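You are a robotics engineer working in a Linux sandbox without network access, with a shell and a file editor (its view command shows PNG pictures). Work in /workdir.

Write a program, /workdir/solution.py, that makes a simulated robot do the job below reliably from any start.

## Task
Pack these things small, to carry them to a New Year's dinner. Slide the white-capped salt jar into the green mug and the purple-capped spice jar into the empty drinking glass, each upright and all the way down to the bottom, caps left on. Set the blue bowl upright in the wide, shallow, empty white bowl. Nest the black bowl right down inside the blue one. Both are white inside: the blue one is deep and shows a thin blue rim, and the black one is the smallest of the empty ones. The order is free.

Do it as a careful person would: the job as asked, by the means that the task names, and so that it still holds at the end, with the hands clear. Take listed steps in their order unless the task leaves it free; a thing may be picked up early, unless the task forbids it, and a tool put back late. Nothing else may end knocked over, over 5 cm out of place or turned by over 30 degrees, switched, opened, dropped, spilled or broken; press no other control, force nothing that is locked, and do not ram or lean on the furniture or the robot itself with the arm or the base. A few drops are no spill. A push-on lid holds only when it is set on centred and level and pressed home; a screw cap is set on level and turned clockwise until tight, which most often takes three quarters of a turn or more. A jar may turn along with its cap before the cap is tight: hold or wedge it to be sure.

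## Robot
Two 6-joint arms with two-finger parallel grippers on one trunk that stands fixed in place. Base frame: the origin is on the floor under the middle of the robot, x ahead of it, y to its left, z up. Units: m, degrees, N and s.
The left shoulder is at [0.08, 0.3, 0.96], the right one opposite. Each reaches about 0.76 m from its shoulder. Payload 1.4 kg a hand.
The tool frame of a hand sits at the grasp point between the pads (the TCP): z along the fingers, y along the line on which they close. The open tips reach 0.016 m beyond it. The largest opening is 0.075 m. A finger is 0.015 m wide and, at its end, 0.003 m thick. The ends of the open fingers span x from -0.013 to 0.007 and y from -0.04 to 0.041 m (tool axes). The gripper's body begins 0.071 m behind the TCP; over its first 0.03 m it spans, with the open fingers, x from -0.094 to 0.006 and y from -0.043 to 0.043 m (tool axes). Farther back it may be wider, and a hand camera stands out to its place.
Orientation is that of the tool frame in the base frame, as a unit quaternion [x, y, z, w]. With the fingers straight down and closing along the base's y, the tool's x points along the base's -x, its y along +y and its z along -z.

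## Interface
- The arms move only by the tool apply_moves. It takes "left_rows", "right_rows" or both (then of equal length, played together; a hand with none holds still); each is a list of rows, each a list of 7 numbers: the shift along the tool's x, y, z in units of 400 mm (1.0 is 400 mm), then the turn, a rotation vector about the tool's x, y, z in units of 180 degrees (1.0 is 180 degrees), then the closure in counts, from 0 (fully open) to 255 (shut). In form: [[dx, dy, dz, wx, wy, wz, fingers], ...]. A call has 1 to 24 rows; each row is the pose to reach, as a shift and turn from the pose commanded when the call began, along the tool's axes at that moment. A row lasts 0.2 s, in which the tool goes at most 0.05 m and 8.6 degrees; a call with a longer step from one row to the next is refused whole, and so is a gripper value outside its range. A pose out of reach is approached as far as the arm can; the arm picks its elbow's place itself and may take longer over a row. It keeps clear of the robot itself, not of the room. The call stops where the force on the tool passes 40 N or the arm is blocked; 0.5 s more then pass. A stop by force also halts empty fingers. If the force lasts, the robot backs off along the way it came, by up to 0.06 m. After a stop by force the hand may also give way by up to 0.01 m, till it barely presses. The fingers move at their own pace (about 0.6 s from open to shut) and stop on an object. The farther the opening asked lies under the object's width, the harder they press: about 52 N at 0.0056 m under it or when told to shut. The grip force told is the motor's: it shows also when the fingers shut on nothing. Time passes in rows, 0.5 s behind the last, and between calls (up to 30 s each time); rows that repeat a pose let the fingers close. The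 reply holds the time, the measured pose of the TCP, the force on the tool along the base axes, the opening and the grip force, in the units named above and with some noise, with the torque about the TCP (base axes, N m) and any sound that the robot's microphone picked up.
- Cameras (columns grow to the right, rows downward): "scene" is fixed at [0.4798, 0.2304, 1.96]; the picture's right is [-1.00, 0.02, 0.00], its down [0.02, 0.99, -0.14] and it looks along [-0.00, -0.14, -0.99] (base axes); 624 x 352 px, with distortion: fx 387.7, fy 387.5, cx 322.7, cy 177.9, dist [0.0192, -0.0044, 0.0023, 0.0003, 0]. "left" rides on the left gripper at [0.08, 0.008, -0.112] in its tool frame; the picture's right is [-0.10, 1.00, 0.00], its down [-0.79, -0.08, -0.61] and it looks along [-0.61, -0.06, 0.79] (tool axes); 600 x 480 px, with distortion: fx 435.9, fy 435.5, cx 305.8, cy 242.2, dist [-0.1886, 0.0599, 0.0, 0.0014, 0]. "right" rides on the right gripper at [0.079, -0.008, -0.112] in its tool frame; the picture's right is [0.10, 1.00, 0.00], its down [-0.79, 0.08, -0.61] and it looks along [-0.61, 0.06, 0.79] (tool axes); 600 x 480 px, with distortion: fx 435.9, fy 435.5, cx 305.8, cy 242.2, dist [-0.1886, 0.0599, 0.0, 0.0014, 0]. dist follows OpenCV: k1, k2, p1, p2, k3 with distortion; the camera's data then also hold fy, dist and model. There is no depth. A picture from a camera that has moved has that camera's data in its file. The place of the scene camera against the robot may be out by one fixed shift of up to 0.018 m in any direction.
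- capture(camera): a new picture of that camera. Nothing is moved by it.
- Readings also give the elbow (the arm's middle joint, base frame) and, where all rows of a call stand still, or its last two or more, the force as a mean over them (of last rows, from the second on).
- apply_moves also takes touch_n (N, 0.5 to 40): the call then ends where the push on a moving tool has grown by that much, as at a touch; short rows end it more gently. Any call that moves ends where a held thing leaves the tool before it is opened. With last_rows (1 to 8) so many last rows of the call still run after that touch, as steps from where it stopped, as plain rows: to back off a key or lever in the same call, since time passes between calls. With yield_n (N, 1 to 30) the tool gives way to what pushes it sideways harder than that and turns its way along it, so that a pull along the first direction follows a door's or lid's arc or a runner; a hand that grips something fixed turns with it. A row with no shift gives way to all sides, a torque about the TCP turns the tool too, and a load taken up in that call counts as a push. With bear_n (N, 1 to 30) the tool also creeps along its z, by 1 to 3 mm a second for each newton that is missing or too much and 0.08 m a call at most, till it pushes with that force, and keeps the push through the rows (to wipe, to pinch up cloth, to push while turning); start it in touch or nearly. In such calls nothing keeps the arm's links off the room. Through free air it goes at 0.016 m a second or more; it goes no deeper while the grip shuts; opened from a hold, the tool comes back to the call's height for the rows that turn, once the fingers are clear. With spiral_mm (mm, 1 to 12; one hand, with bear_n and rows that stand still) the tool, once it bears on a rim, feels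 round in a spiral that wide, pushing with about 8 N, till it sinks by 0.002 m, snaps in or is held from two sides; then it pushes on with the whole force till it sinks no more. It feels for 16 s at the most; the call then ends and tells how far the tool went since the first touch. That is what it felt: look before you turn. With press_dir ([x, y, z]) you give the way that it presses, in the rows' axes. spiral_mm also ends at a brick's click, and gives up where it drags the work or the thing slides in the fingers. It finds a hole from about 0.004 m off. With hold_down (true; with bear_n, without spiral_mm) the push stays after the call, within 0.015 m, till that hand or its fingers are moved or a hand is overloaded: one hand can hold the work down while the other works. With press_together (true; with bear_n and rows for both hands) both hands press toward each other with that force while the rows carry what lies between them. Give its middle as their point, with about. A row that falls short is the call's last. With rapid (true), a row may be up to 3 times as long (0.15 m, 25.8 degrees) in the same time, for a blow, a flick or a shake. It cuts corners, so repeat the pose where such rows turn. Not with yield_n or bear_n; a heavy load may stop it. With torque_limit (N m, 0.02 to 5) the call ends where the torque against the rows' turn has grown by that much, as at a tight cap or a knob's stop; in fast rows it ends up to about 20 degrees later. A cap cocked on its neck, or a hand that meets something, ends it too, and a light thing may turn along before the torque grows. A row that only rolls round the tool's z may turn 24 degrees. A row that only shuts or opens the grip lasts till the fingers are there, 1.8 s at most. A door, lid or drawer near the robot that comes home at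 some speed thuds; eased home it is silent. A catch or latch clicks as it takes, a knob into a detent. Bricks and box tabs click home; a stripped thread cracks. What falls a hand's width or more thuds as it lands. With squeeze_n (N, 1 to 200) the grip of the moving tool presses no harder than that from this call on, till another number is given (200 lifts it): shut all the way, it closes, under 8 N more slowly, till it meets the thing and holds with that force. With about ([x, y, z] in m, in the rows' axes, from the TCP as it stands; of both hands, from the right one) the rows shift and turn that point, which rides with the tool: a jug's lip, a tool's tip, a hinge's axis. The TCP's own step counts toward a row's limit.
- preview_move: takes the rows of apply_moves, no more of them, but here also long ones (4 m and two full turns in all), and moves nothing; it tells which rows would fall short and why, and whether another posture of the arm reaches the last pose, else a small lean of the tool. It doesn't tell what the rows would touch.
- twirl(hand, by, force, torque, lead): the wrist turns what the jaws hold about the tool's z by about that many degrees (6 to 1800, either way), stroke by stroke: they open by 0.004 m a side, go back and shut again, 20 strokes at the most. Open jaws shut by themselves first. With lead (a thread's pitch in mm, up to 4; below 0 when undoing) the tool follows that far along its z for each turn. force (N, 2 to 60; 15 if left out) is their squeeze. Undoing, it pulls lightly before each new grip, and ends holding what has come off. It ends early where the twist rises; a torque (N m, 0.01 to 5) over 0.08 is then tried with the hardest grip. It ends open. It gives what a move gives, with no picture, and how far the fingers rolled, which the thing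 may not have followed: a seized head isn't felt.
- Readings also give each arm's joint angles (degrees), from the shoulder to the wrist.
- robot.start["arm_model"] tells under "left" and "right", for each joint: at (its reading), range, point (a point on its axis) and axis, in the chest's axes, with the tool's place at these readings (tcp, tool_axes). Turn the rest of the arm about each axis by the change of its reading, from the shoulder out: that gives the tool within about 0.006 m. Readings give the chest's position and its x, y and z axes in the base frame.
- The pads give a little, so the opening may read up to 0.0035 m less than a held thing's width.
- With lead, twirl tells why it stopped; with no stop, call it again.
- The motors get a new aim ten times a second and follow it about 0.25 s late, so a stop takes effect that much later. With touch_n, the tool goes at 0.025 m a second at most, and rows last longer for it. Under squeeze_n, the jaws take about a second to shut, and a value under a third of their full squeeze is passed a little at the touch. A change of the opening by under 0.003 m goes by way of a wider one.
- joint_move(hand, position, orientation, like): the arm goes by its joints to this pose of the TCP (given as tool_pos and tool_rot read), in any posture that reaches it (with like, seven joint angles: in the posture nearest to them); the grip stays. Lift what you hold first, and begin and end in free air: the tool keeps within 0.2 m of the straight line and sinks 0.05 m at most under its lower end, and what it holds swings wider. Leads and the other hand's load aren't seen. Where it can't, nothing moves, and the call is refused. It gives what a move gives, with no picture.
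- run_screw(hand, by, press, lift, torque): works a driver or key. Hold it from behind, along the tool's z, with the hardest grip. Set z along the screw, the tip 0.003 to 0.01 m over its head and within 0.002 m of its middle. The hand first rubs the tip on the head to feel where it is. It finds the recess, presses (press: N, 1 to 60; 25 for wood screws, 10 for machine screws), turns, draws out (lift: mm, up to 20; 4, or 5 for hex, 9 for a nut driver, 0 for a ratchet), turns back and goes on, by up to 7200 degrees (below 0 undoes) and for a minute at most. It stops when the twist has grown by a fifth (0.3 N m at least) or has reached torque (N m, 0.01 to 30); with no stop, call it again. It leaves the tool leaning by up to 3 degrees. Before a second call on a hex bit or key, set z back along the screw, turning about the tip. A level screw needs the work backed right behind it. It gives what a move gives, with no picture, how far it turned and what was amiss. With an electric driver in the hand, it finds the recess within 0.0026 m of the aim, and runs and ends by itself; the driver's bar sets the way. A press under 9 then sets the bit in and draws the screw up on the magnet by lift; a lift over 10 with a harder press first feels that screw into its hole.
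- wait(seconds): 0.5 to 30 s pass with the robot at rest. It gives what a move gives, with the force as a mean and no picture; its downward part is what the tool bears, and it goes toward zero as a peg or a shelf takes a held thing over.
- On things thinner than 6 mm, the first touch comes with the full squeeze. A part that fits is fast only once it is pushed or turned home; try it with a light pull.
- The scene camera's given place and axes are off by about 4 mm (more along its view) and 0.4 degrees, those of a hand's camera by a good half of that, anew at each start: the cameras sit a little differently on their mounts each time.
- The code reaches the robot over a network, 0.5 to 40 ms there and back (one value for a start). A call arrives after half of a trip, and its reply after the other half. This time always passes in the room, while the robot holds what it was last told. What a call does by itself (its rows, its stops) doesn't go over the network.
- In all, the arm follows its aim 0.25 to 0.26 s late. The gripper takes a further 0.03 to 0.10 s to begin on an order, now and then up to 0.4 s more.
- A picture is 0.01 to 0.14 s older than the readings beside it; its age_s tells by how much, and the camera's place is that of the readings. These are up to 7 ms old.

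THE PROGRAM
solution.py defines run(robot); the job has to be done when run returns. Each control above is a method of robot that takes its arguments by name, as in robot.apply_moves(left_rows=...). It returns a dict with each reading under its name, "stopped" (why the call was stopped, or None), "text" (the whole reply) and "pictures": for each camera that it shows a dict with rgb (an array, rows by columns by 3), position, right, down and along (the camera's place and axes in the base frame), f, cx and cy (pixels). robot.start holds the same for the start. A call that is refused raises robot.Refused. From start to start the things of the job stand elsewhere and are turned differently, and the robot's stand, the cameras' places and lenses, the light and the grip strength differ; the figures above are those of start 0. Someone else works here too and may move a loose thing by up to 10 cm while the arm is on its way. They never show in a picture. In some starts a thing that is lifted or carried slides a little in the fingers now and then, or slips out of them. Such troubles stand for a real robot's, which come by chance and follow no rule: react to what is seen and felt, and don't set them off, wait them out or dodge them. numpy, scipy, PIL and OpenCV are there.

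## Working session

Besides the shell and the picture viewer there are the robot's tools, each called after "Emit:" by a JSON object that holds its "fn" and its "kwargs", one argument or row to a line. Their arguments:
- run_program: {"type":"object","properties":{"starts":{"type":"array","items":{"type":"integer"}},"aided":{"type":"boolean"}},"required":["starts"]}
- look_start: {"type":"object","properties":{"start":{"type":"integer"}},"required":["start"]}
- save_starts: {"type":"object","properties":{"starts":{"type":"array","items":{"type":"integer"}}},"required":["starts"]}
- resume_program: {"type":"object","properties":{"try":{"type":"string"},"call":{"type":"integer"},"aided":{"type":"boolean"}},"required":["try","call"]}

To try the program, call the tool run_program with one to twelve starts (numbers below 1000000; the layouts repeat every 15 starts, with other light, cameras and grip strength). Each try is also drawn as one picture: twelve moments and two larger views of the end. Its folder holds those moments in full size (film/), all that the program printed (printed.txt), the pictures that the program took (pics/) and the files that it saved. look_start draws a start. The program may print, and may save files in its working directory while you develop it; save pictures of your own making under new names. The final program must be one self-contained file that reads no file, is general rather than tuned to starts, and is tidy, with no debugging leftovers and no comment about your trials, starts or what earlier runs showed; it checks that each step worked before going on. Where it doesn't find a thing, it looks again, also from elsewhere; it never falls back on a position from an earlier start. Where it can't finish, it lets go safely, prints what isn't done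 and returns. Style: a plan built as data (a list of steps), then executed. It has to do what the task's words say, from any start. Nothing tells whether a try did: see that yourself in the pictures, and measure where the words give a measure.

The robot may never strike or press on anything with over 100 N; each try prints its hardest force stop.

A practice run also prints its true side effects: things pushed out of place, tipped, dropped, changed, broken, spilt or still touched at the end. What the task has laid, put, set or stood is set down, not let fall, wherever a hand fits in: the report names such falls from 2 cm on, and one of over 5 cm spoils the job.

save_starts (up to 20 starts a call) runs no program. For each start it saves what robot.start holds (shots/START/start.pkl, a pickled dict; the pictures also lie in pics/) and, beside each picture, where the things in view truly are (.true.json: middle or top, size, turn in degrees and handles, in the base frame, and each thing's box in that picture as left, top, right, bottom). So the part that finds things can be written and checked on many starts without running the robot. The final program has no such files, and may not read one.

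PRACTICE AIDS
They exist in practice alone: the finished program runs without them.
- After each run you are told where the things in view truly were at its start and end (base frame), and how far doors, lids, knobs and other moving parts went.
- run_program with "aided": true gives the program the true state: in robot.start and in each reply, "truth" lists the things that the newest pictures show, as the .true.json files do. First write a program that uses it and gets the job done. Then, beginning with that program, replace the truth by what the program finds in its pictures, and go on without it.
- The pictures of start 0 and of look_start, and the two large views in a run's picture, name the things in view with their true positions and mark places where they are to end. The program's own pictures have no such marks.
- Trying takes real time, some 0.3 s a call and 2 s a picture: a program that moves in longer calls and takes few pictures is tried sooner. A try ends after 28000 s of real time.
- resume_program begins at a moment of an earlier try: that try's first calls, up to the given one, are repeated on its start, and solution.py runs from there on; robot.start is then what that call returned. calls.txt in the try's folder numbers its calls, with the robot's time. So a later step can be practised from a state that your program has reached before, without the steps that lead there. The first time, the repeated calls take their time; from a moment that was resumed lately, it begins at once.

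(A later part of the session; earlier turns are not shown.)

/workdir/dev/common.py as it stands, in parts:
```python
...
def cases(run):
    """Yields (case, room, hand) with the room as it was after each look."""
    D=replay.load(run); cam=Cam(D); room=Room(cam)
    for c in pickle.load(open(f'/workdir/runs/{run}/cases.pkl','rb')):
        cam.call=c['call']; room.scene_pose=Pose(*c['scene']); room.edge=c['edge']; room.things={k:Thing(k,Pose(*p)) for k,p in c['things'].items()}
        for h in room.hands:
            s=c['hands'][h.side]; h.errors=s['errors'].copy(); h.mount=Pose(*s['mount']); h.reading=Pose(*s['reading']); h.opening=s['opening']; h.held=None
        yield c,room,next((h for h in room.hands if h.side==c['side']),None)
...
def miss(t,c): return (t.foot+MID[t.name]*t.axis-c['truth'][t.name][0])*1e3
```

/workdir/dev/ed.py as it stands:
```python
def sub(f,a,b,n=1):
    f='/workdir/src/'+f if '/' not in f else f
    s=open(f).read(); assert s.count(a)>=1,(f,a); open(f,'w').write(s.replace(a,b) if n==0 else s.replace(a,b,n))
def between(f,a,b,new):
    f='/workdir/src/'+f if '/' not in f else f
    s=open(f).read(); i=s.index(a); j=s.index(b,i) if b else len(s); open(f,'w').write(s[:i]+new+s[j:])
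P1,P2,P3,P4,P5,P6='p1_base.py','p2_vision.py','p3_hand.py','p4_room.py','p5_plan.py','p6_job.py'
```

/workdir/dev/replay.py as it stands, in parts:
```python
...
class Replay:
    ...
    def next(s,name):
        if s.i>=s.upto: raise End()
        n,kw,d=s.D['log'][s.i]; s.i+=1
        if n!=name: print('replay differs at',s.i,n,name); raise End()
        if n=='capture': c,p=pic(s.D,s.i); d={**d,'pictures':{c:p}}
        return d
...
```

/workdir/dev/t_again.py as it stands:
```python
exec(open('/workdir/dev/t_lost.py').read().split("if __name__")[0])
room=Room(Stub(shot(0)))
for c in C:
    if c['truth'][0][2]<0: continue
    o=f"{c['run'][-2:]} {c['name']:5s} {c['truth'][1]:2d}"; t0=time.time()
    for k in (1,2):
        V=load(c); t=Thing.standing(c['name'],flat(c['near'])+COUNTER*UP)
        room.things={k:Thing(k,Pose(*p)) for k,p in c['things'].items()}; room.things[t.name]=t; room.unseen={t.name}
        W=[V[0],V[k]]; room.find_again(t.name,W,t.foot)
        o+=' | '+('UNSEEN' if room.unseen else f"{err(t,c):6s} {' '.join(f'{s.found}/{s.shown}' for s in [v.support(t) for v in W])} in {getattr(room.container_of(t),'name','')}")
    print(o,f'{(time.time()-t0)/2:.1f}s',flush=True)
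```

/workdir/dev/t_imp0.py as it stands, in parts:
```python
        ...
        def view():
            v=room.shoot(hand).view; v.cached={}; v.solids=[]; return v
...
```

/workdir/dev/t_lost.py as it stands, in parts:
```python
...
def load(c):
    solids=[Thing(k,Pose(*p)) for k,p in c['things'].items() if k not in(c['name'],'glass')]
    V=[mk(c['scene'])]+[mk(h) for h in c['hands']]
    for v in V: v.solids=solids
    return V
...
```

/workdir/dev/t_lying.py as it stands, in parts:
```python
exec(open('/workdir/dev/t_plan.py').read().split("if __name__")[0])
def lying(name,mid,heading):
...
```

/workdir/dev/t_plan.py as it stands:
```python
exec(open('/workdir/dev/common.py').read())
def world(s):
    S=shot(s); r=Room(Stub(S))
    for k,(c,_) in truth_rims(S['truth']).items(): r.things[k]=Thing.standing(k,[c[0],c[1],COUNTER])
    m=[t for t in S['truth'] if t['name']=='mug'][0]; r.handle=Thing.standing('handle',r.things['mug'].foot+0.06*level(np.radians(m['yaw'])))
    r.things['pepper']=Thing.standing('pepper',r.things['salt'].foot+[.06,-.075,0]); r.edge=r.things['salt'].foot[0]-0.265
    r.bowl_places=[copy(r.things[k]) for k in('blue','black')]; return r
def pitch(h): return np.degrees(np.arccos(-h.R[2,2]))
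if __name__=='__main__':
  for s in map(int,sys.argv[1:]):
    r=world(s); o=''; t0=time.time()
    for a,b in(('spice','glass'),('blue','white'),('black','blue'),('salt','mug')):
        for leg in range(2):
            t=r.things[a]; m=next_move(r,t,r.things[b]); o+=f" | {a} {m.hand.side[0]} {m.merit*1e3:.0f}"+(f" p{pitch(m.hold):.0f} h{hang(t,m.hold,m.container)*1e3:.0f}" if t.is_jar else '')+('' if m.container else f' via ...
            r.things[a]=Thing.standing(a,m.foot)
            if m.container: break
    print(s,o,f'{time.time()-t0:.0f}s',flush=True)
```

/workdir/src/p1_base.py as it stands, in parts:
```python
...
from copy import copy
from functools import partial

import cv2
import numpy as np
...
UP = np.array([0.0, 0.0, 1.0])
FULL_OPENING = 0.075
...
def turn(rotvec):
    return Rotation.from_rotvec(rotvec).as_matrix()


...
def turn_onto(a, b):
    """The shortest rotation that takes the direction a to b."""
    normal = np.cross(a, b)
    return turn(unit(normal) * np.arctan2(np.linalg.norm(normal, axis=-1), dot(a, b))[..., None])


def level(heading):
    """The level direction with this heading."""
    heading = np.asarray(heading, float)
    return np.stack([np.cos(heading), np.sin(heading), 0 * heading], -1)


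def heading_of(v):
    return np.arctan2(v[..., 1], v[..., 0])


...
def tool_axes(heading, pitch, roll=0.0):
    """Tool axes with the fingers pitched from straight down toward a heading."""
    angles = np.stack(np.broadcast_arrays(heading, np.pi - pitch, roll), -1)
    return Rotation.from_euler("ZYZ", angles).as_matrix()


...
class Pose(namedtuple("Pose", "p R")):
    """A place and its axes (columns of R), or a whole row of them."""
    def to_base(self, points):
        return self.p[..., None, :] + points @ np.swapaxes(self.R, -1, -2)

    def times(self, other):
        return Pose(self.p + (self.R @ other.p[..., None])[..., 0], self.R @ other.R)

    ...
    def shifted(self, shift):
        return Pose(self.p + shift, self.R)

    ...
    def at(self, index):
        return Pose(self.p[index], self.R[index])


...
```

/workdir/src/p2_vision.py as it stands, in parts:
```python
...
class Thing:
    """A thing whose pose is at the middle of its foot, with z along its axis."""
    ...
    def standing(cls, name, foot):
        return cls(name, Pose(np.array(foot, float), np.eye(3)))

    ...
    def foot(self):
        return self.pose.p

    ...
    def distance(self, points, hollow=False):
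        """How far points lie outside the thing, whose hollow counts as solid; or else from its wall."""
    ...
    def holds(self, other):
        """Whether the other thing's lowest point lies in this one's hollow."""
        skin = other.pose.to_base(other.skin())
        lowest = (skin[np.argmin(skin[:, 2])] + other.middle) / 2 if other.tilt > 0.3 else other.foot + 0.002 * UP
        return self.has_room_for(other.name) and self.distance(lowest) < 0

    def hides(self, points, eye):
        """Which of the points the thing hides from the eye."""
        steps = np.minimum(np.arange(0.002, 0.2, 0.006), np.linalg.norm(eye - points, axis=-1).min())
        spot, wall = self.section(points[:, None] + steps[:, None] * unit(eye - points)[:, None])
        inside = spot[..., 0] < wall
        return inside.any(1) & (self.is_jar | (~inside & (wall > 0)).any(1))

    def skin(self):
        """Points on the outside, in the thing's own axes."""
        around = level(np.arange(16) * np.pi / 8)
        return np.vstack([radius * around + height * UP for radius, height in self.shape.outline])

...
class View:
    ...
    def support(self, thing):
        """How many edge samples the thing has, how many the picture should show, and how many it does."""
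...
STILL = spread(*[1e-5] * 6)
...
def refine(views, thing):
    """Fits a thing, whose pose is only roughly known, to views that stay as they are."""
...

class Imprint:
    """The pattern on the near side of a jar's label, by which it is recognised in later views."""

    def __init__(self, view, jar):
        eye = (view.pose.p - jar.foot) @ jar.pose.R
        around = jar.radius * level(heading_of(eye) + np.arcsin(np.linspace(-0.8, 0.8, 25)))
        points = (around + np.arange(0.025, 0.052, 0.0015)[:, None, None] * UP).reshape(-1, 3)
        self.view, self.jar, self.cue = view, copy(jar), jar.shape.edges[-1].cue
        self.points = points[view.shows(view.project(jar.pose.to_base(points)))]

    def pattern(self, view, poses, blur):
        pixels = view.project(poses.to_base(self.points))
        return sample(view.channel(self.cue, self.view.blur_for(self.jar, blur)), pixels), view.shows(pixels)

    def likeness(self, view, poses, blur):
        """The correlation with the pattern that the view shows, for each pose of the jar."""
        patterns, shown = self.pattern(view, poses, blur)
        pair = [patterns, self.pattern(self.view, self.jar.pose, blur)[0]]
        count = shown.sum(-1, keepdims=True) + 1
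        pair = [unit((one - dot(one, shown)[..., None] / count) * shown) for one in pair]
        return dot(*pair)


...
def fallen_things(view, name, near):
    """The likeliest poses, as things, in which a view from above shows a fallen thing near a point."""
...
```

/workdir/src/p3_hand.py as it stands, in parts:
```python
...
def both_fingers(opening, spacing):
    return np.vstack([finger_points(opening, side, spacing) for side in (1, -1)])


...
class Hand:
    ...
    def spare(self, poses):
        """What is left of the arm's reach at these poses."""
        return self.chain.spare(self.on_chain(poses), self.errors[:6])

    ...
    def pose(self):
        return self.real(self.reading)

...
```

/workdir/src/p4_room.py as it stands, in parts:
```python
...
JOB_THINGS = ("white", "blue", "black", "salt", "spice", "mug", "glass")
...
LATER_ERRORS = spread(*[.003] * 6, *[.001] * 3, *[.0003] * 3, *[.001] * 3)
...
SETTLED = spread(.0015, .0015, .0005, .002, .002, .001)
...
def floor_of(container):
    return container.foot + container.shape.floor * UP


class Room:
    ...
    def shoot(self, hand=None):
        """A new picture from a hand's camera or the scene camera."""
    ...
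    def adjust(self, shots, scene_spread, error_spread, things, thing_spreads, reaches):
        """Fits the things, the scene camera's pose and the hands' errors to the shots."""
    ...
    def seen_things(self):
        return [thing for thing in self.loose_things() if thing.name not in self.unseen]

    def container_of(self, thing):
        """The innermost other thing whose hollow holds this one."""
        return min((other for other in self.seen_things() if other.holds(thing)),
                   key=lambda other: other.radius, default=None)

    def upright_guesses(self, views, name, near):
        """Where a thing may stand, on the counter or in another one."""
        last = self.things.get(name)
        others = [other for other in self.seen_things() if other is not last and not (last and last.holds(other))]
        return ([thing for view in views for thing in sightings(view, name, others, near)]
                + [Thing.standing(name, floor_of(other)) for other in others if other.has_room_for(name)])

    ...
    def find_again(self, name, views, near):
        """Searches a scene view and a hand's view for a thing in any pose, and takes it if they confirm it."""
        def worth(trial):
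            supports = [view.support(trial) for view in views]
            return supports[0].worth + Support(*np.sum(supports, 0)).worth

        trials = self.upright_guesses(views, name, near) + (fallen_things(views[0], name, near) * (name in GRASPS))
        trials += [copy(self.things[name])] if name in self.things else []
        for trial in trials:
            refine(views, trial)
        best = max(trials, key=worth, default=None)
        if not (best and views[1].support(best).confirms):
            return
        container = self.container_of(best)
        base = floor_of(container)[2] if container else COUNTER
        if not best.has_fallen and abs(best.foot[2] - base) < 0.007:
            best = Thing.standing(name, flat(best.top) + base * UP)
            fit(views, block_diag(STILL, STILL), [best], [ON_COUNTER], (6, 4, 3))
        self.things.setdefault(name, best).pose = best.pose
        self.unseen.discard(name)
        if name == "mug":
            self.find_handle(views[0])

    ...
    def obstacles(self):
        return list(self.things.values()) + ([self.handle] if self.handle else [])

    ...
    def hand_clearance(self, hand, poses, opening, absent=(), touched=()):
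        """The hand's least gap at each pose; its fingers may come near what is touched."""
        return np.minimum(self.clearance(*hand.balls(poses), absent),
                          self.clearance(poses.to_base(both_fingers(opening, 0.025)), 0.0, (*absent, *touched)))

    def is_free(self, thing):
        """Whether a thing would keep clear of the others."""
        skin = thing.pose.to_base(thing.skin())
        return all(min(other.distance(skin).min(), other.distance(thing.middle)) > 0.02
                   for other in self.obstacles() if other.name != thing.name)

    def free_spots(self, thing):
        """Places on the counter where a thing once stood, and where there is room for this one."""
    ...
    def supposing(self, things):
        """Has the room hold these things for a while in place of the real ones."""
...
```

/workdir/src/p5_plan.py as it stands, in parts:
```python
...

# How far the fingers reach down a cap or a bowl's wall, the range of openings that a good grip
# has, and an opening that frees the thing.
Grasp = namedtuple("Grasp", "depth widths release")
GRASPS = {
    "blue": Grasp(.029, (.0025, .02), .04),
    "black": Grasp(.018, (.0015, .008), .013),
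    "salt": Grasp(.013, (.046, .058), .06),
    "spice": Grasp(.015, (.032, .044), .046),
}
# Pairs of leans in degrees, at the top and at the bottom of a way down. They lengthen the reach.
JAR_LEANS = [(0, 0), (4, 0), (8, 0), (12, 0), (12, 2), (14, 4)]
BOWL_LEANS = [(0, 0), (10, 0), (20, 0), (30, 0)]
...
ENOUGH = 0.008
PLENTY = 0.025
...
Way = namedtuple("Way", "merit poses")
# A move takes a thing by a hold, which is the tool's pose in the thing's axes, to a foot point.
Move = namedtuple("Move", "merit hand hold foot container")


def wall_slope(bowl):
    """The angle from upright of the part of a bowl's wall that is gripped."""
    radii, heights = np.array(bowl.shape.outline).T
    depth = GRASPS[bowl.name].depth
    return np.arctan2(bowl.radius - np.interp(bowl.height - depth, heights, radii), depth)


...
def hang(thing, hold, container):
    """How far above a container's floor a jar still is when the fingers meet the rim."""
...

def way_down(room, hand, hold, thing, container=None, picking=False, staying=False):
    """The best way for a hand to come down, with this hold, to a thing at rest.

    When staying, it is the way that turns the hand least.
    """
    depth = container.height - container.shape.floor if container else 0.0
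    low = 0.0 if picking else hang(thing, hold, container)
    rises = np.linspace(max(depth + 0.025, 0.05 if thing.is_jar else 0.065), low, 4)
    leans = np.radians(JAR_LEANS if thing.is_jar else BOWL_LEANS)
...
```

View /workdir/view/m.png

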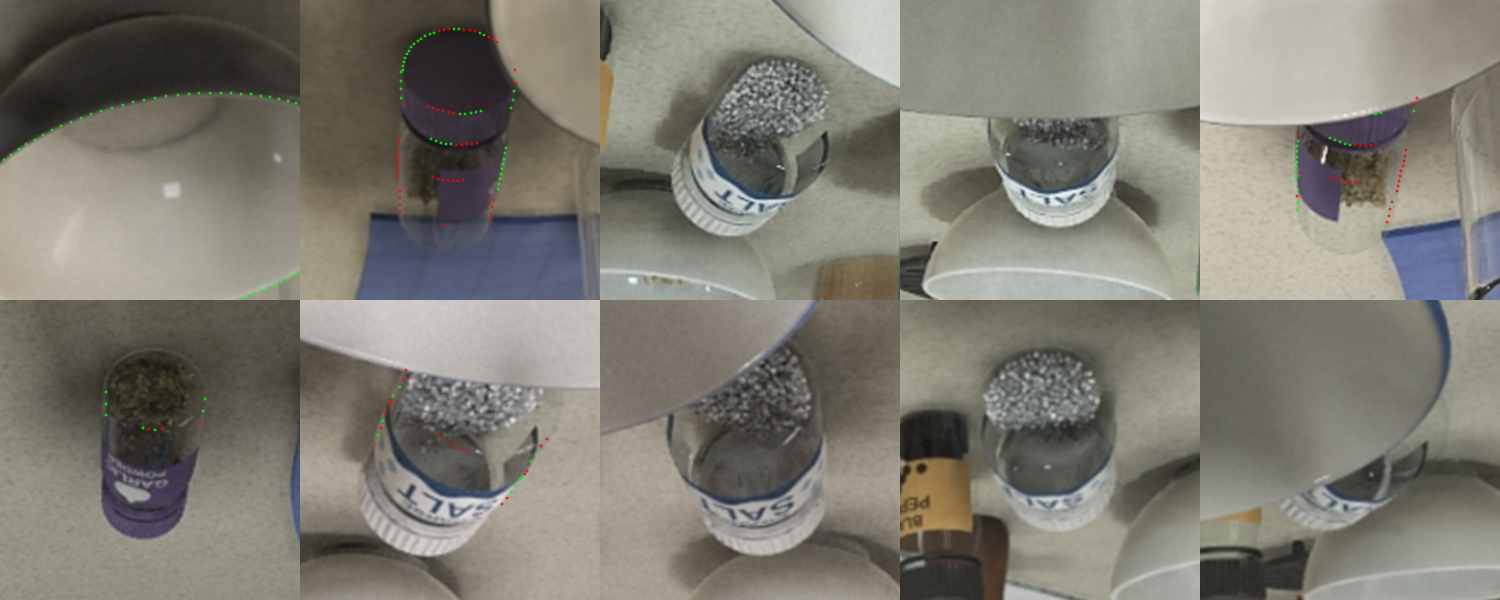

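```bash
cd /workdir && python3 - <<'EOF'
exec(open('dev/ed.py').read())
between(P4,'        def worth(trial):','        trials = self.upright','')
between(P4,'        best = max(trials, key=worth','        container = self.container_of(best)','''        best = max(trials, key=partial(evidence, views), default=None)
        if not (best and evidence(views, best) > 12):
            return
''')
sub(P2,'class Imprint:','''def evidence(views, thing):
    """How much a scene view and a hand's view speak for a thing's pose; 0 unless they settle it."""
    above, close = (view.support(thing) for view in views)
    if not (close.confirms or (above.confirms and above.found >= 40 and not close.denies)):
        return 0.0
    return sum(weight * (support.found - 0.35 * support.shown) for weight, support in ((2, above), (1, close)))


class Imprint:''')
EOF
python3 dev/t_again.py
cat > dev/t_again3.py <<'EOF'
exec(open('/workdir/dev/common.py').read())
import re
for run in sys.argv[1:]:
    L=open(f'/workdir/runs/{run}/debug.txt').read().split('\n'); want={}; cur=None; n=0
    CS=[(c['call'],c['side']) for c in pickle.load(open(f'/workdir/runs/{run}/cases.pkl','rb'))]; k=-1; ex=False
    for l in L:
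        if l.startswith('MOVE'): cur=l.split()[1]
        if l.startswith('== examine'): ex=True
        if l.startswith('LOOK'):
            k+=1
            if ex and CS[k][1]: want[k]=cur
            ex=False
    hv=None
    for k,(c,room,hand) in enumerate(cases(run)):
        if k in want: hv=room.shoot(hand).view; room.unseen={want[k]}; shots=[room.shoot(),room.shoot(hand)]; room.adjust(shots,STILL,LATER_ERRORS,room.seen_things(),[SETTLED]*len(room.seen_things()),(10,6,4,3)); hv=shots[1].view; name=want[k]; continue
        if hv is not None:
            W=[room.shoot().view,hv]; t=room.things[name]; hv=None
            T=room.upright_guesses(W,name,t.foot)+fallen_things(W[0],name,t.foot)+[copy(t)]
            for x in T: refine(W,x)
            T.sort(key=lambda x:-evidence(W,x)); e=lambda x:np.linalg.norm(miss(x,c))
            good=[x for x in T if e(x)<8 and abs(np.degrees(x.tilt)-c['truth'][name][1])<8][:1]; bad=[x for x in T if not(e(x)<8 and abs(np.degrees(x.tilt)-c['truth'][name][1])<8)][:1]
            room.find_again(name,W,t.foot)
            print(run,f'{name:5s}',' ; '.join(f"{tag} {e(x):.0f}/{np.degrees(x.tilt):.0f} ev{evidence(W,x):.0f} {' '.join(f'{s.found}/{s.shown}' for s in [v.support(x) for v in W])}" for tag,X in(('good',good),('bad',bad)) for x in X),'=>',room.unseen or miss(t,c).round(),np.degrees(t.tilt).round(),c['truth'][name][1],getattr(room.container_of(t),'name',''),flush=True); room.unseen=set()
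EOF
python3 dev/t_again3.py 011_start18 011_start20 011_start21 011_start22 011_start23 011_start24 010_start1 010_start4
```

```text
15 spice  0 | 1/0    46/48 58/102 in glass | 1/0    44/48 80/111 in glass 3.6s
15 black  6 | 1/0    47/81 206/206 in  | 3/0    21/81 209/209 in  4.1s
15 blue  54 | 2/1    125/137 84/103 in  | 2/1    120/137 85/102 in  3.7s
16 spice 90 | 1/1    71/118 43/90 in  | 2/1    77/118 76/121 in  3.4s
16 salt  90 | 4/6    66/99 0/0 in  | 5/5    63/99 0/0 in  2.9s
16 black  0 | 2/0    48/72 203/206 in white | 3/0    48/72 205/208 in white 2.8s
16 blue   7 | 1/0    56/79 202/205 in  | 3/0    55/79 205/205 in  3.3s
17 spice 90 | 4/2    82/118 19/48 in  | 4/7    65/93 35/63 in  3.1s
17 black  1 | 3/1    50/74 206/206 in  | 2/1    50/74 208/208 in  3.4s
17 blue  50 | 1/0    87/109 91/117 in  | 1/0    84/108 108/144 in  3.8s
18 spice 90 | 3/2    72/91 7/10 in  | 1/1    72/89 33/52 in  3.4s
18 salt   0 | 2/0    29/29 77/79 in  | 2/0    29/29 77/80 in  3.6s
18 blue  39 | 5/1    61/110 53/57 in  | 3/0    70/110 43/49 in  3.3s
19 spice  0 | 2/0    29/29 106/107 in glass | 2/0    29/29 72/110 in glass 3.2s
19 salt  90 | 4/1    75/99 10/29 in  | 4/1    76/99 0/0 in  3.0s
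19 blue   0 | 3/0    74/108 154/199 in  | 4/0    84/108 202/205 in  3.4s
21 spice  0 | 1/0    29/29 106/106 in  | 2/0    29/29 108/109 in  3.3s
21 salt  90 | 4/3    69/94 0/0 in  | 4/4    67/94 0/0 in  3.1s
21 black  1 | 1/1    62/85 205/206 in  | 1/1    62/85 208/208 in  3.9s
21 blue   1 | 3/1    81/112 200/204 in  | 3/1    82/111 197/205 in  3.8s
011_start18 blue  good 4/0 ev182 62/98 198/204 ; bad 32/45 ev0 48/89 12/140 => [-0.  4.  2.] 0.0 0 white
011_start18 black good 8/0 ev217 68/77 207/207 ; bad 16/10 ev83 67/75 74/208 => [-3.  5.  4.] 0.0 1 blue
011_start18 salt  good 5/0 ev112 48/48 78/81 ; bad 456/2 ev11 9/26 20/25 => [4. 2. 2.] 0.0 0 
011_start18 salt  good 3/1 ev62 27/27 42/42 ; bad 47/69 ev35 48/89 11/27 => [-0.  3.  1.] 0.0 0 mug
011_start20 spice good 7/1 ev85 28/28 87/109 ; bad 31/5 ev1 0/28 55/99 => [-2. -6. -0.] 0.0 0 glass
011_start20 blue  good 7/0 ev175 84/152 185/204 ; bad 30/38 ev73 92/155 17/56 => [-4. -5.  1.] 0.0 0 white
011_start20 black good 7/0 ev290 120/120 206/206 ; bad 9/3 ev129 79/123 129/206 => [-4. -5.  2.] 0.0 1 blue
011_start21 spice good 2/1 ev91 30/30 92/114 ; bad 29/2 ev10 1/30 65/104 => [ 2.  2. -0.] 0.0 0 glass
011_start21 blue  good 2/1 ev185 65/90 190/205 ; bad 64/56 ev0 57/127 23/151 => [1. 0. 1.] 0.0 0 white
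011_start21 black good 3/1 ev226 70/70 207/207 ; bad 24/29 ev96 87/95 33/126 => [-2.  1.  3.] 0.0 2 blue
011_start21 salt  good 3/1 ev70 28/28 51/51 ; bad 267/0 ev0 22/38 0/0 => [2. 1. 1.] 0.0 0 mug
011_start22 spice bad 8/0 ev89 32/32 86/109 => [-8.  2. -0.] 0.0 0 glass
011_start22 blue  bad 9/1 ev198 75/109 196/204 => [-10.   1.   1.] 0.0 0 white
011_start22 black bad 10/3 ev144 70/85 136/206 => [-10.   1.  -1.] 0.0 1 blue
011_start22 salt  good 7/1 ev69 29/29 48/48 ; bad 269/0 ev0 23/32 0/0 => [-7. -1. -1.] 0.0 0 mug
011_start23 spice good 7/1 ev84 31/31 81/108 ; bad 351/1 ev0 2/27 0/0 => [ 6. -3.  0.] 0.0 0 glass
011_start23 blue  good 6/0 ev185 70/117 198/204 ; bad 26/35 ev0 74/118 1/194 => [ 4. -4.  1.] 0.0 0 white
011_start23 black good 6/4 ev261 97/97 208/208 ; bad 11/2 ev162 95/95 111/207 => [ 7. -6.  1.] 0.0 4 blue
011_start23 salt  bad 9/0 ev83 26/26 78/81 => [ 7. -5.  1.] 0.0 0 
011_start23 salt  good 7/1 ev63 27/27 43/43 ; bad 48/68 ev42 52/93 17/41 => [ 4. -4. -1.] 0.0 0 mug
011_start24 spice good 8/3 ev94 32/32 93/116 ; bad 353/0 ev0 0/28 0/0 => [-5. -3. -0.] 0.0 0 glass
011_start24 blue  good 7/1 ev166 74/136 184/201 ; bad 26/34 ev0 97/127 1/56 => [-5. -4.  2.] 0.0 0 white
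011_start24 black bad 9/0 ev225 84/111 207/207 => [-6. -4.  2.] 0.0 1 blue
011_start24 salt  good 7/1 ev68 28/28 49/49 ; bad 224/0 ev0 2/28 0/29 => [-5. -6.  0.] 0.0 0 mug
010_start1 spice good 6/1 ev0 26/26 30/62 ; bad 65/70 ev37 53/98 0/2 => [ 47.  39. -22.] 70.0 0 
010_start1 blue  good 8/0 ev118 52/77 105/106 ; bad 42/36 ev0 47/107 12/94 => [7. 0. 1.] 0.0 0 white
010_start1 black good 6/8 ev83 67/67 39/123 ; bad 8/1 ev144 60/60 107/116 => [8. 1. 4.] 0.0 1 blue
010_start1 salt  bad 11/1 ev68 29/29 47/47 => [11. -0.  1.] 0.0 0 
010_start1 salt  bad 10/1 ev68 28/28 48/48 => [9. 1. 0.] 0.0 0 mug
010_start4 spice good 2/1 ev77 31/31 61/70 ; bad 272/0 ev0 2/31 0/0 => [ 3. -1. -0.] 0.0 0 glass
010_start4 blue  good 2/0 ev131 68/113 114/114 ; bad 13/19 ev0 83/135 4/149 => [ 1. -2.  2.] 0.0 0 white
010_start4 salt  good 4/1 ev71 31/31 47/47 ; bad 232/0 ev0 21/33 0/0 => [ 2. -4.  2.] 0.0 0 mug
```

```bash
cd /workdir && python3 - <<'EOF'
exec(open('dev/ed.py').read())
between(P2,'    if not (close.confirms or (above','class Imprint:','''    if close.denies or above.found + close.found < 40:
        return 0.0
    return sum(weight * (support.found - 0.45 * support.shown) for weight, support in ((2, above), (1, close)))


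''')
sub(P2,"speak for a thing's pose; 0 unless they settle it.","speak for a thing's pose.")
sub(P2,'''    def hides(self, points, eye):''','''    def is_pierced_by(self, jar):
        """Whether a lying jar would reach through this thing's wall."""
        core = np.linspace(jar.foot, jar.top, 9)[1:-1]
        return jar.lies and self.distance(core, hollow=not self.is_jar).min() < jar.radius / 2

    def hides(self, points, eye):''')
sub(P4,'''        best = max(trials, key=partial(evidence, views), default=None)
        if not (best and evidence(views, best) > 12):''','''        trials = [trial for trial in trials if not any(other.is_pierced_by(trial) for other in self.seen_things())]
        best = max(trials, key=partial(evidence, views), default=None)
        if not (best and evidence(views, best) > 20):''')

# ---- planning
between(P5,"# How far the fingers reach down a cap","# Pairs of leans",'''# How far the fingers reach down a cap or a bowl's wall, the range of openings that a good grip
# has, an opening that frees the thing, and one with which to take it out of a container.
Grasp = namedtuple("Grasp", "depth widths release narrow")
GRASPS = {
    "blue": Grasp(.029, (.0025, .02), .04, .06),
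    "black": Grasp(.018, (.0015, .008), .013, .026),
    "salt": Grasp(.013, (.046, .058), .06, .07),
    "spice": Grasp(.015, (.032, .044), .046, .06),
}
''')
sub(P5,'''# A move takes a thing by a hold, which is the tool's pose in the thing's axes, to a foot point.
Move = namedtuple("Move", "merit hand hold foot container")''','''# A move takes a thing by a hold, which is the tool's pose in the thing's axes, to a pose of rest.
Move = namedtuple("Move", "merit hand hold rest container")''')
between(P5,"def way_down(",None,'''def picking_opening(thing, container):
    return GRASPS[thing.name].narrow if container else FULL_OPENING


def room_for_hand(room, hand, poses, thing, container, picking):
    """The hand's clearance at each of some poses on its way down to a thing at rest."""
    if not picking:
        touched = [container.name, "handle", "white"] if container else []
        return room.hand_clearance(hand, poses, GRASPS[thing.name].release, [thing.name], touched)
    opening = picking_opening(thing, container)
    gaps = room.hand_clearance(hand, poses, opening, touched=[thing.name, container and container.name])
    if container:
        fingers = np.vstack([both_fingers(share * opening, 0.01) for share in (0.5, 1)])
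        gaps = np.minimum(gaps, container.distance(poses.to_base(fingers), hollow=True).min(-1))
    return gaps


def way_down(room, hand, hold, thing, container=None, picking=False, staying=False):
    """The best way for a hand to come down, with this hold, to a thing at rest.

    When staying, it is the way that turns the hand least.
    """
    depth = container.height - container.shape.floor if container else 0.0
    low = 0.0 if picking else hang(thing, hold, container)
    rises = np.linspace(max(depth + 0.025, 0.05 if thing.is_jar else 0.065), low, 4)
    leans = np.radians(JAR_LEANS if thing.is_jar else BOWL_LEANS)
    lean = np.linspace(leans[:, 0], leans[:, 1], len(rises), axis=-1)
    bearing = hand.bearing(thing.foot)
    tipping = turn(-lean.reshape(-1, 1) * level(bearing + np.pi / 2)).reshape(*lean.shape, 3, 3)
    pivots = np.maximum(depth - rises, 0)[:, None] / 2 * UP
    outward = UP if thing.lies else thing.axis
    feet = thing.foot + rises[:, None] * outward + pivots - (tipping @ pivots[..., None])[..., 0]
    swerves = np.radians(np.arange(-180, 180, 7.5))
    if staying:
        present = hand.pose.R @ hold.R.T
        ahead = turn_onto(present[:, 2], thing.axis) @ present
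    elif thing.lies:
        ahead = tool_axes(heading_of(thing.axis), np.pi / 2, np.pi * (hold.R[0, 2] < 0))
    else:
        ahead = turn_onto(UP, thing.axis) @ turn((bearing - heading_of(hold.R[:, 2])) * UP)
    poses = Pose(feet, tipping @ (turn(swerves[:, None] * thing.axis) @ ahead)[:, None, None]).times(hold)
    poses = Pose(poses.p.reshape(-1, len(rises), 3), poses.R.reshape(-1, len(rises), 3, 3))
    cost = ((0.04 if staying else 0.001) * np.abs(swerves)[:, None] + leans @ [0.012, 0.04]).ravel() + 0.03 * low
    merit = np.minimum(hand.spare(poses).min(1), PLENTY)
    usable = merit > 0
    if usable.any():
        gaps = room_for_hand(room, hand, poses.at(usable), thing, container, picking)
        merit[usable] = np.minimum(merit[usable], gaps.min(1))
    best = np.argmax(np.where(merit < ENOUGH, 4 * merit - 0.03, merit) - cost)
    return Way(merit[best] if merit[best] < ENOUGH else max(merit[best] - cost[best], ENOUGH), poses.at(best))


def merits(room, every, thing, container=None, picking=False):
    """The merit of the best way down to a thing at rest, for each hand and each of every hold."""
    return np.array([[way_down(room, hand, every.at(index), thing, container, picking).merit
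                      for index in range(len(every.p))] for hand in room.hands])


def moves(room, thing, rests, container=None):
    """For each of some poses of rest, given as things, the best move that brings the thing there."""
    every = holds(thing)
    picks = merits(room, every, thing, room.container_of(thing), picking=True)
    for rest in rests:
        places = merits(room, every, rest, container)
        merit = np.minimum(picks, places)
        hand, index = np.unravel_index(np.argmax(merit + 0.05 * (picks + places)), merit.shape)
        yield Move(merit[hand, index], room.hands[hand], every.at(index), rest, container)


def packing_move(room, thing, container):
    """The best move that brings a thing straight into its container."""
    with room.supposing([thing]):
        return next(moves(room, thing, [Thing.standing(thing.name, floor_of(container))], container))


def righting_move(room, jar):
    """The move that stands a lying jar up, or else lays it where that is easier."""
    spots = room.free_spots(jar)
    upright = [Thing.standing(jar.name, spot) for spot in spots]
    move = max(moves(room, jar, upright), default=None)
    if move and move.merit < ENOUGH:
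        lying = [Thing.lying(jar.name, spot, heading) for spot in spots for heading in np.radians([110, 180, 250])]
        move = max([move, *moves(room, jar, filter(room.is_free, lying))])
    return move


def next_move(room, thing, container):
    """The move that brings a thing into its container, or else to a spot from which one does; or None."""
    if thing.lies:
        return righting_move(room, thing)
    move = packing_move(room, thing, container)
    if move.merit < ENOUGH + 0.002:
        for first in moves(room, thing, [Thing.standing(thing.name, spot) for spot in room.free_spots(thing)]):
            if first.merit > move.merit:
                relay = first._replace(merit=min(first.merit, packing_move(room, first.rest, container).merit))
                move = max(move, relay, key=lambda option: option.merit + 0.003 * bool(option.container))
    return move
''')
sub(P5,"max(moves(room, jar, upright), default=None)","max(moves(room, jar, upright), key=merit_of, default=None)")
sub(P5,"max([move, *moves(room, jar, filter(room.is_free, lying))])","max([move, *moves(room, jar, filter(room.is_free, lying))], key=merit_of)")
sub(P5,"def wall_slope(bowl):",'merit_of = attrgetter("merit")\n\n\ndef wall_slope(bowl):')
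sub(P5,'rest container")\n\n\nmerit_of','rest container")\nmerit_of')
sub(P1,"from functools import partial\n","from functools import partial\nfrom operator import attrgetter\n")
sub('/workdir/dev/t_plan.py',"r.bowl_places=[copy(r.things[k]) for k in('blue','black')]","r.first_places=[copy(r.things[k]) for k in JOB_THINGS]")
sub('/workdir/dev/t_plan.py',"m.foot[:2]","m.rest.foot[:2]")
sub('/workdir/dev/t_plan.py',"r.things[a]=Thing.standing(a,m.foot)","r.things[a]=m.rest")
EOF
python3 dev/t_plan.py 0 1 2 3 4 5 6 7 & python3 dev/t_plan.py 8 9 10 11 12 13 14; wait
```

```text
0  | spice l 21 p54 h-0 | blue r 25 | black l 25 | salt r 22 p60 h0 via[ 0.45 -0.21] | salt l 22 p78 h16 14s
1  | spice l 22 p72 h-0 | blue l 25 | black l 25 | salt l 11 p75 h16 1s
2  | spice l 25 p69 h-0 | blue r 25 | black l 23 | salt r 20 p72 h15 1s
8  | spice l 23 p72 h-0 | blue r 25 | black l 25 | salt r 8 p57 h0 via[ 0.45 -0.24] | salt r 8 p84 h17 25s
9  | spice l 22 p72 h-0 | blue r 25 | black l 23 | salt r 14 p72 h15 1s
3  | spice l 21 p54 h-0 | blue r 25 | black l 25 | salt r 14 p57 h0 via[ 0.45 -0.33] | salt r 14 p81 h17 12s
4  | spice l 12 p57 h-0 | blue r 25 | black l 25 | salt r 18 p72 h15 1s
10  | spice l 24 p69 h-0 | blue r 25 | black l 23 | salt r 14 p54 h0 via[ 0.45 -0.43] | salt r 14 p81 h17 13s
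11  | spice l 22 p72 h-0 | blue l 25 | black l 25 | salt l 12 p72 h15 1s
12  | spice l 21 p63 h-0 | blue r 25 | black l 23 | salt r 12 p54 h0 via[ 0.45 -0.36] | salt r 12 p84 h17 15s
13  | spice l 24 p66 h-0 | blue r 25 | black l 25 | salt r 19 p72 h15 1s
5  | spice l 21 p72 h-0 | blue l 25 | black l 25 | salt r 8 p63 h0 via[ 0.45 -0.18] | salt l 8 p81 h17 38s
6  | spice l 18 p60 h-0 | blue l 25 | black l 25 | salt r 14 p72 h15 1s
7  | spice l 24 p60 h-0 | blue l 25 | black l 25 | salt r 18 p72 h15 1s
14  | spice l -0 p78 h2 | blue r 25 | black l 23 | salt r 5 p66 h0 via[ 0.5  -0.29] | salt r 5 p84 h17 26s
```

```bash
cd /workdir && cat > dev/t_14.py <<'EOF'
exec(open('/workdir/dev/t_plan.py').read().split("if __name__")[0])
for s in (14,29,44,59,74):
    r=world(s); print(s,{k:t.foot[:2] for k,t in r.things.items()},r.handle.foot[:2],r.edge)
    for a,b in(('spice','glass'),('salt','mug')):
        t=r.things[a]; c=r.things[b]; H=holds(t); P=Thing.standing(a,floor_of(c))
        if a=='salt':
            r.things['blue']=Thing.standing('blue',floor_of(r.things['white'])); r.things['black']=Thing.standing('black',floor_of(r.things['blue']))
        pk=merits(r,H,t,picking=True); pl=merits(r,H,P,c); k=0 if a=='spice' else 1
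        print(' ',a,'pick ',(pk[k]*1e3).round().astype(int)[8:]); print(' ',a,'place',(pl[k]*1e3).round().astype(int)[8:], (pl[1-k]*1e3).round().astype(int).max())
EOF
python3 dev/t_14.py | sed 's/array//g'; python3 - <<'EOF'
import cv2
im=cv2.imread('/workdir/shots/14/pics/000_scene.png'); cv2.imwrite('/workdir/view/m.png',cv2.resize(im,None,fx=1.6,fy=1.6,interpolation=cv2.INTER_CUBIC))
EOF
```

```text
14 {'blue': ([ 0.54, -0.24]), 'white': ([0.58, 0.01]), 'black': ([0.54, 0.36]), 'glass': ([0.69, 0.19]), 'salt': ([ 0.71, -0.24]), 'spice': ([0.76, 0.04]), 'mug': ([ 0.8 , -0.09]), 'pepper': ([ 0.77, -0.32])} [ 0.74 -0.07] 0.44999999999999996
  spice pick  [-33 -22 -12  -2  -2  -1   0   0  -5   0  -1]
  spice place [23 23 24 25 25 25 23 16 10  5 -1] -10
  salt pick  [24 24 25 25 20 12  5 -2 -1 -4 -3]
  salt place [-60 -49 -39 -29 -20 -11  -4   3   5   5   2] -51
29 {'blue': ([ 0.54, -0.24]), 'white': ([0.58, 0.01]), 'black': ([0.54, 0.36]), 'glass': ([0.69, 0.19]), 'salt': ([ 0.71, -0.24]), 'spice': ([0.76, 0.04]), 'mug': ([ 0.8 , -0.09]), 'pepper': ([ 0.77, -0.32])} [ 0.74 -0.07] 0.44999999999999996
  spice pick  [-33 -22 -12  -2   0  -1  -1  -1  -5   0  -1]
  spice place [23 23 24 25 25 25 23 16 10  5 -1] -10
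  salt pick  [24 24 25 25 20 12  5 -2 -1 -4 -3]
  salt place [-60 -49 -39 -29 -20 -12  -4   3   5   5   2] -51
44 {'blue': ([ 0.54, -0.24]), 'white': ([0.58, 0.01]), 'black': ([0.54, 0.36]), 'glass': ([0.69, 0.19]), 'salt': ([ 0.71, -0.24]), 'spice': ([0.76, 0.04]), 'mug': ([ 0.8 , -0.09]), 'pepper': ([ 0.77, -0.32])} [ 0.74 -0.07] 0.44999999999999996
  spice pick  [-33 -22 -12  -2  -1  -1   0   0  -5   0  -1]
  spice place [23 23 24 25 25 25 23 16 10  5 -1] -10
  salt pick  [24 24 25 25 20 12  5 -2 -1 -4 -3]
  salt place [-60 -49 -39 -29 -20 -11  -4   3   5   5   2] -51
59 {'blue': ([ 0.54, -0.24]), 'white': ([0.58, 0.01]), 'black': ([0.54, 0.36]), 'glass': ([0.69, 0.19]), 'salt': ([ 0.71, -0.24]), 'spice': ([0.76, 0.04]), 'mug': ([ 0.8 , -0.09]), 'pepper': ([ 0.77, -0.32])} [ 0.74 -0.07] 0.44999999999999996
  spice pick  [-33 -22 -12  -2  -2  -1   0   0  -5   0  -1]
  spice place [23 23 24 25 25 25 23 16 10  5 -1] -10
  salt pick  [24 24 25 25 20 12  5 -2 -1 -4 -3]
  salt place [-60 -49 -39 -29 -20 -11  -4   3   5   5   2] -51
74 {'blue': ([ 0.54, -0.24]), 'white': ([0.58, 0.01]), 'black': ([0.54, 0.36]), 'glass': ([0.69, 0.19]), 'salt': ([ 0.71, -0.24]), 'spice': ([0.76, 0.04]), 'mug': ([ 0.8 , -0.09]), 'pepper': ([ 0.77, -0.32])} [ 0.74 -0.07] 0.44999999999999996
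  spice pick  [-33 -22 -12  -2  -2  -1   0   0  -5   0  -1]
  spice place [23 23 24 25 25 25 23 16 10  5 -1] -10
  salt pick  [24 24 25 25 20 12  5 -2 -1 -4 -3]
  salt place [-60 -49 -39 -29 -20 -11  -4   3   5   5   2] -51
```

View /workdir/view/m.png

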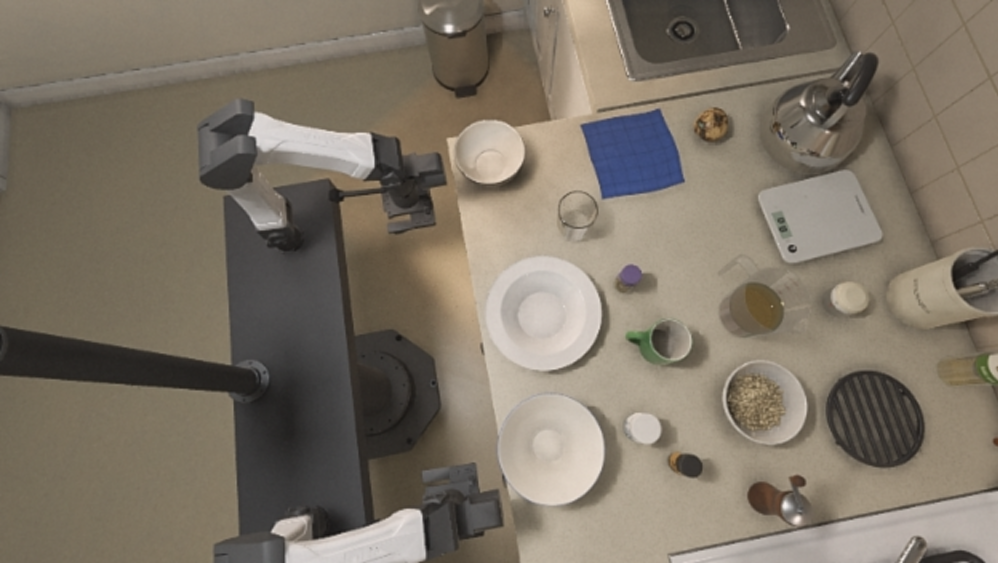

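```bash
cd /workdir && cat > dev/t_14.py <<'EOF'
exec(open('/workdir/dev/t_plan.py').read().split("if __name__")[0])
r=world(14); t=r.things['spice']; H=holds(t); w=r.things['white']; f0=w.foot
def show(tag): print(tag,(merits(r,H,t,picking=True)*1e3).round().astype(int)[:,9:16].tolist())
show('as is')
for d in (0.03,0.043):
  for a in (180,210,240,270,300):
    w.pose=Pose(f0+d*level(np.radians(a)),np.eye(3)); show(f'{d} {a} free {r.is_free(w)} gap {min(o.distance(w.pose.to_base(w.skin())).min() for o in r.obstacles() if o is not w):.3f}')
w.pose=Pose(f0+[0,2,0],np.eye(3)); show('gone')
w.pose=Pose(f0,np.eye(3))
GRASPS['spice']=GRASPS['spice']._replace(depth=.009); H=holds(t); show('higher')
H=H.shifted(-0.004*H.R[:,:,2]); show('higher+tips')
for roll in(-12,12):
    G=holds(t); G=Pose(G.p,G.R@turn([0,0,np.radians(roll)])); H0=H; H=G; show(f'higher roll {roll}')
EOF
python3 dev/t_14.py
```

```text
as is [[-22, -12, -2, -2, -1, 0, 0], [-54, -44, -34, -25, -17, -9, -3]]
0.03 180 free True gap 0.056 [[-22, -12, -2, 0, 7, 4, 2], [-54, -44, -34, -25, -17, -9, -3]]
0.03 210 free True gap 0.043 [[-22, -12, -2, 0, 7, 4, 2], [-54, -44, -34, -25, -17, -9, -3]]
0.03 240 free True gap 0.036 [[-22, -12, -2, 5, 7, 6, 2], [-54, -44, -34, -25, -17, -9, -3]]
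0.03 270 free True gap 0.036 [[-22, -12, -2, 3, 7, 4, 2], [-54, -44, -34, -25, -17, -9, -3]]
0.03 300 free True gap 0.025 [[-22, -12, -2, 0, 7, 4, 2], [-54, -44, -34, -25, -17, -9, -3]]
0.043 180 free True gap 0.056 [[-22, -12, -2, 0, 7, 4, 2], [-54, -44, -34, -25, -17, -9, -3]]
0.043 210 free True gap 0.037 [[-22, -12, -2, 5, 7, 6, 2], [-54, -44, -34, -25, -17, -9, -3]]
0.043 240 free True gap 0.025 [[-22, -12, -2, 5, 7, 6, 2], [-54, -44, -34, -25, -17, -9, -3]]
0.043 270 free True gap 0.026 [[-22, -12, -2, 5, 7, 6, 2], [-54, -44, -34, -25, -17, -9, -3]]
0.043 300 free False gap 0.016 [[-22, -12, -2, 4, 7, 4, 2], [-54, -44, -34, -25, -17, -9, -3]]
gone [[-22, -12, -2, 7, 7, 7, 2], [-54, -44, -34, -25, -17, -9, -3]]
higher [[-24, -13, -4, -1, -1, 2, 3], [-55, -45, -35, -26, -18, -10, -4]]
higher+tips [[-21, -10, 0, -2, 2, 1, 2], [-52, -42, -32, -23, -14, -7, -2]]
higher roll -12 [[-23, -13, -3, -3, -2, -4, 0], [-55, -44, -35, -26, -18, -10, -3]]
higher roll 12 [[-23, -13, -3, 2, 3, 3, 3], [-55, -44, -35, -26, -18, -10, -3]]
```

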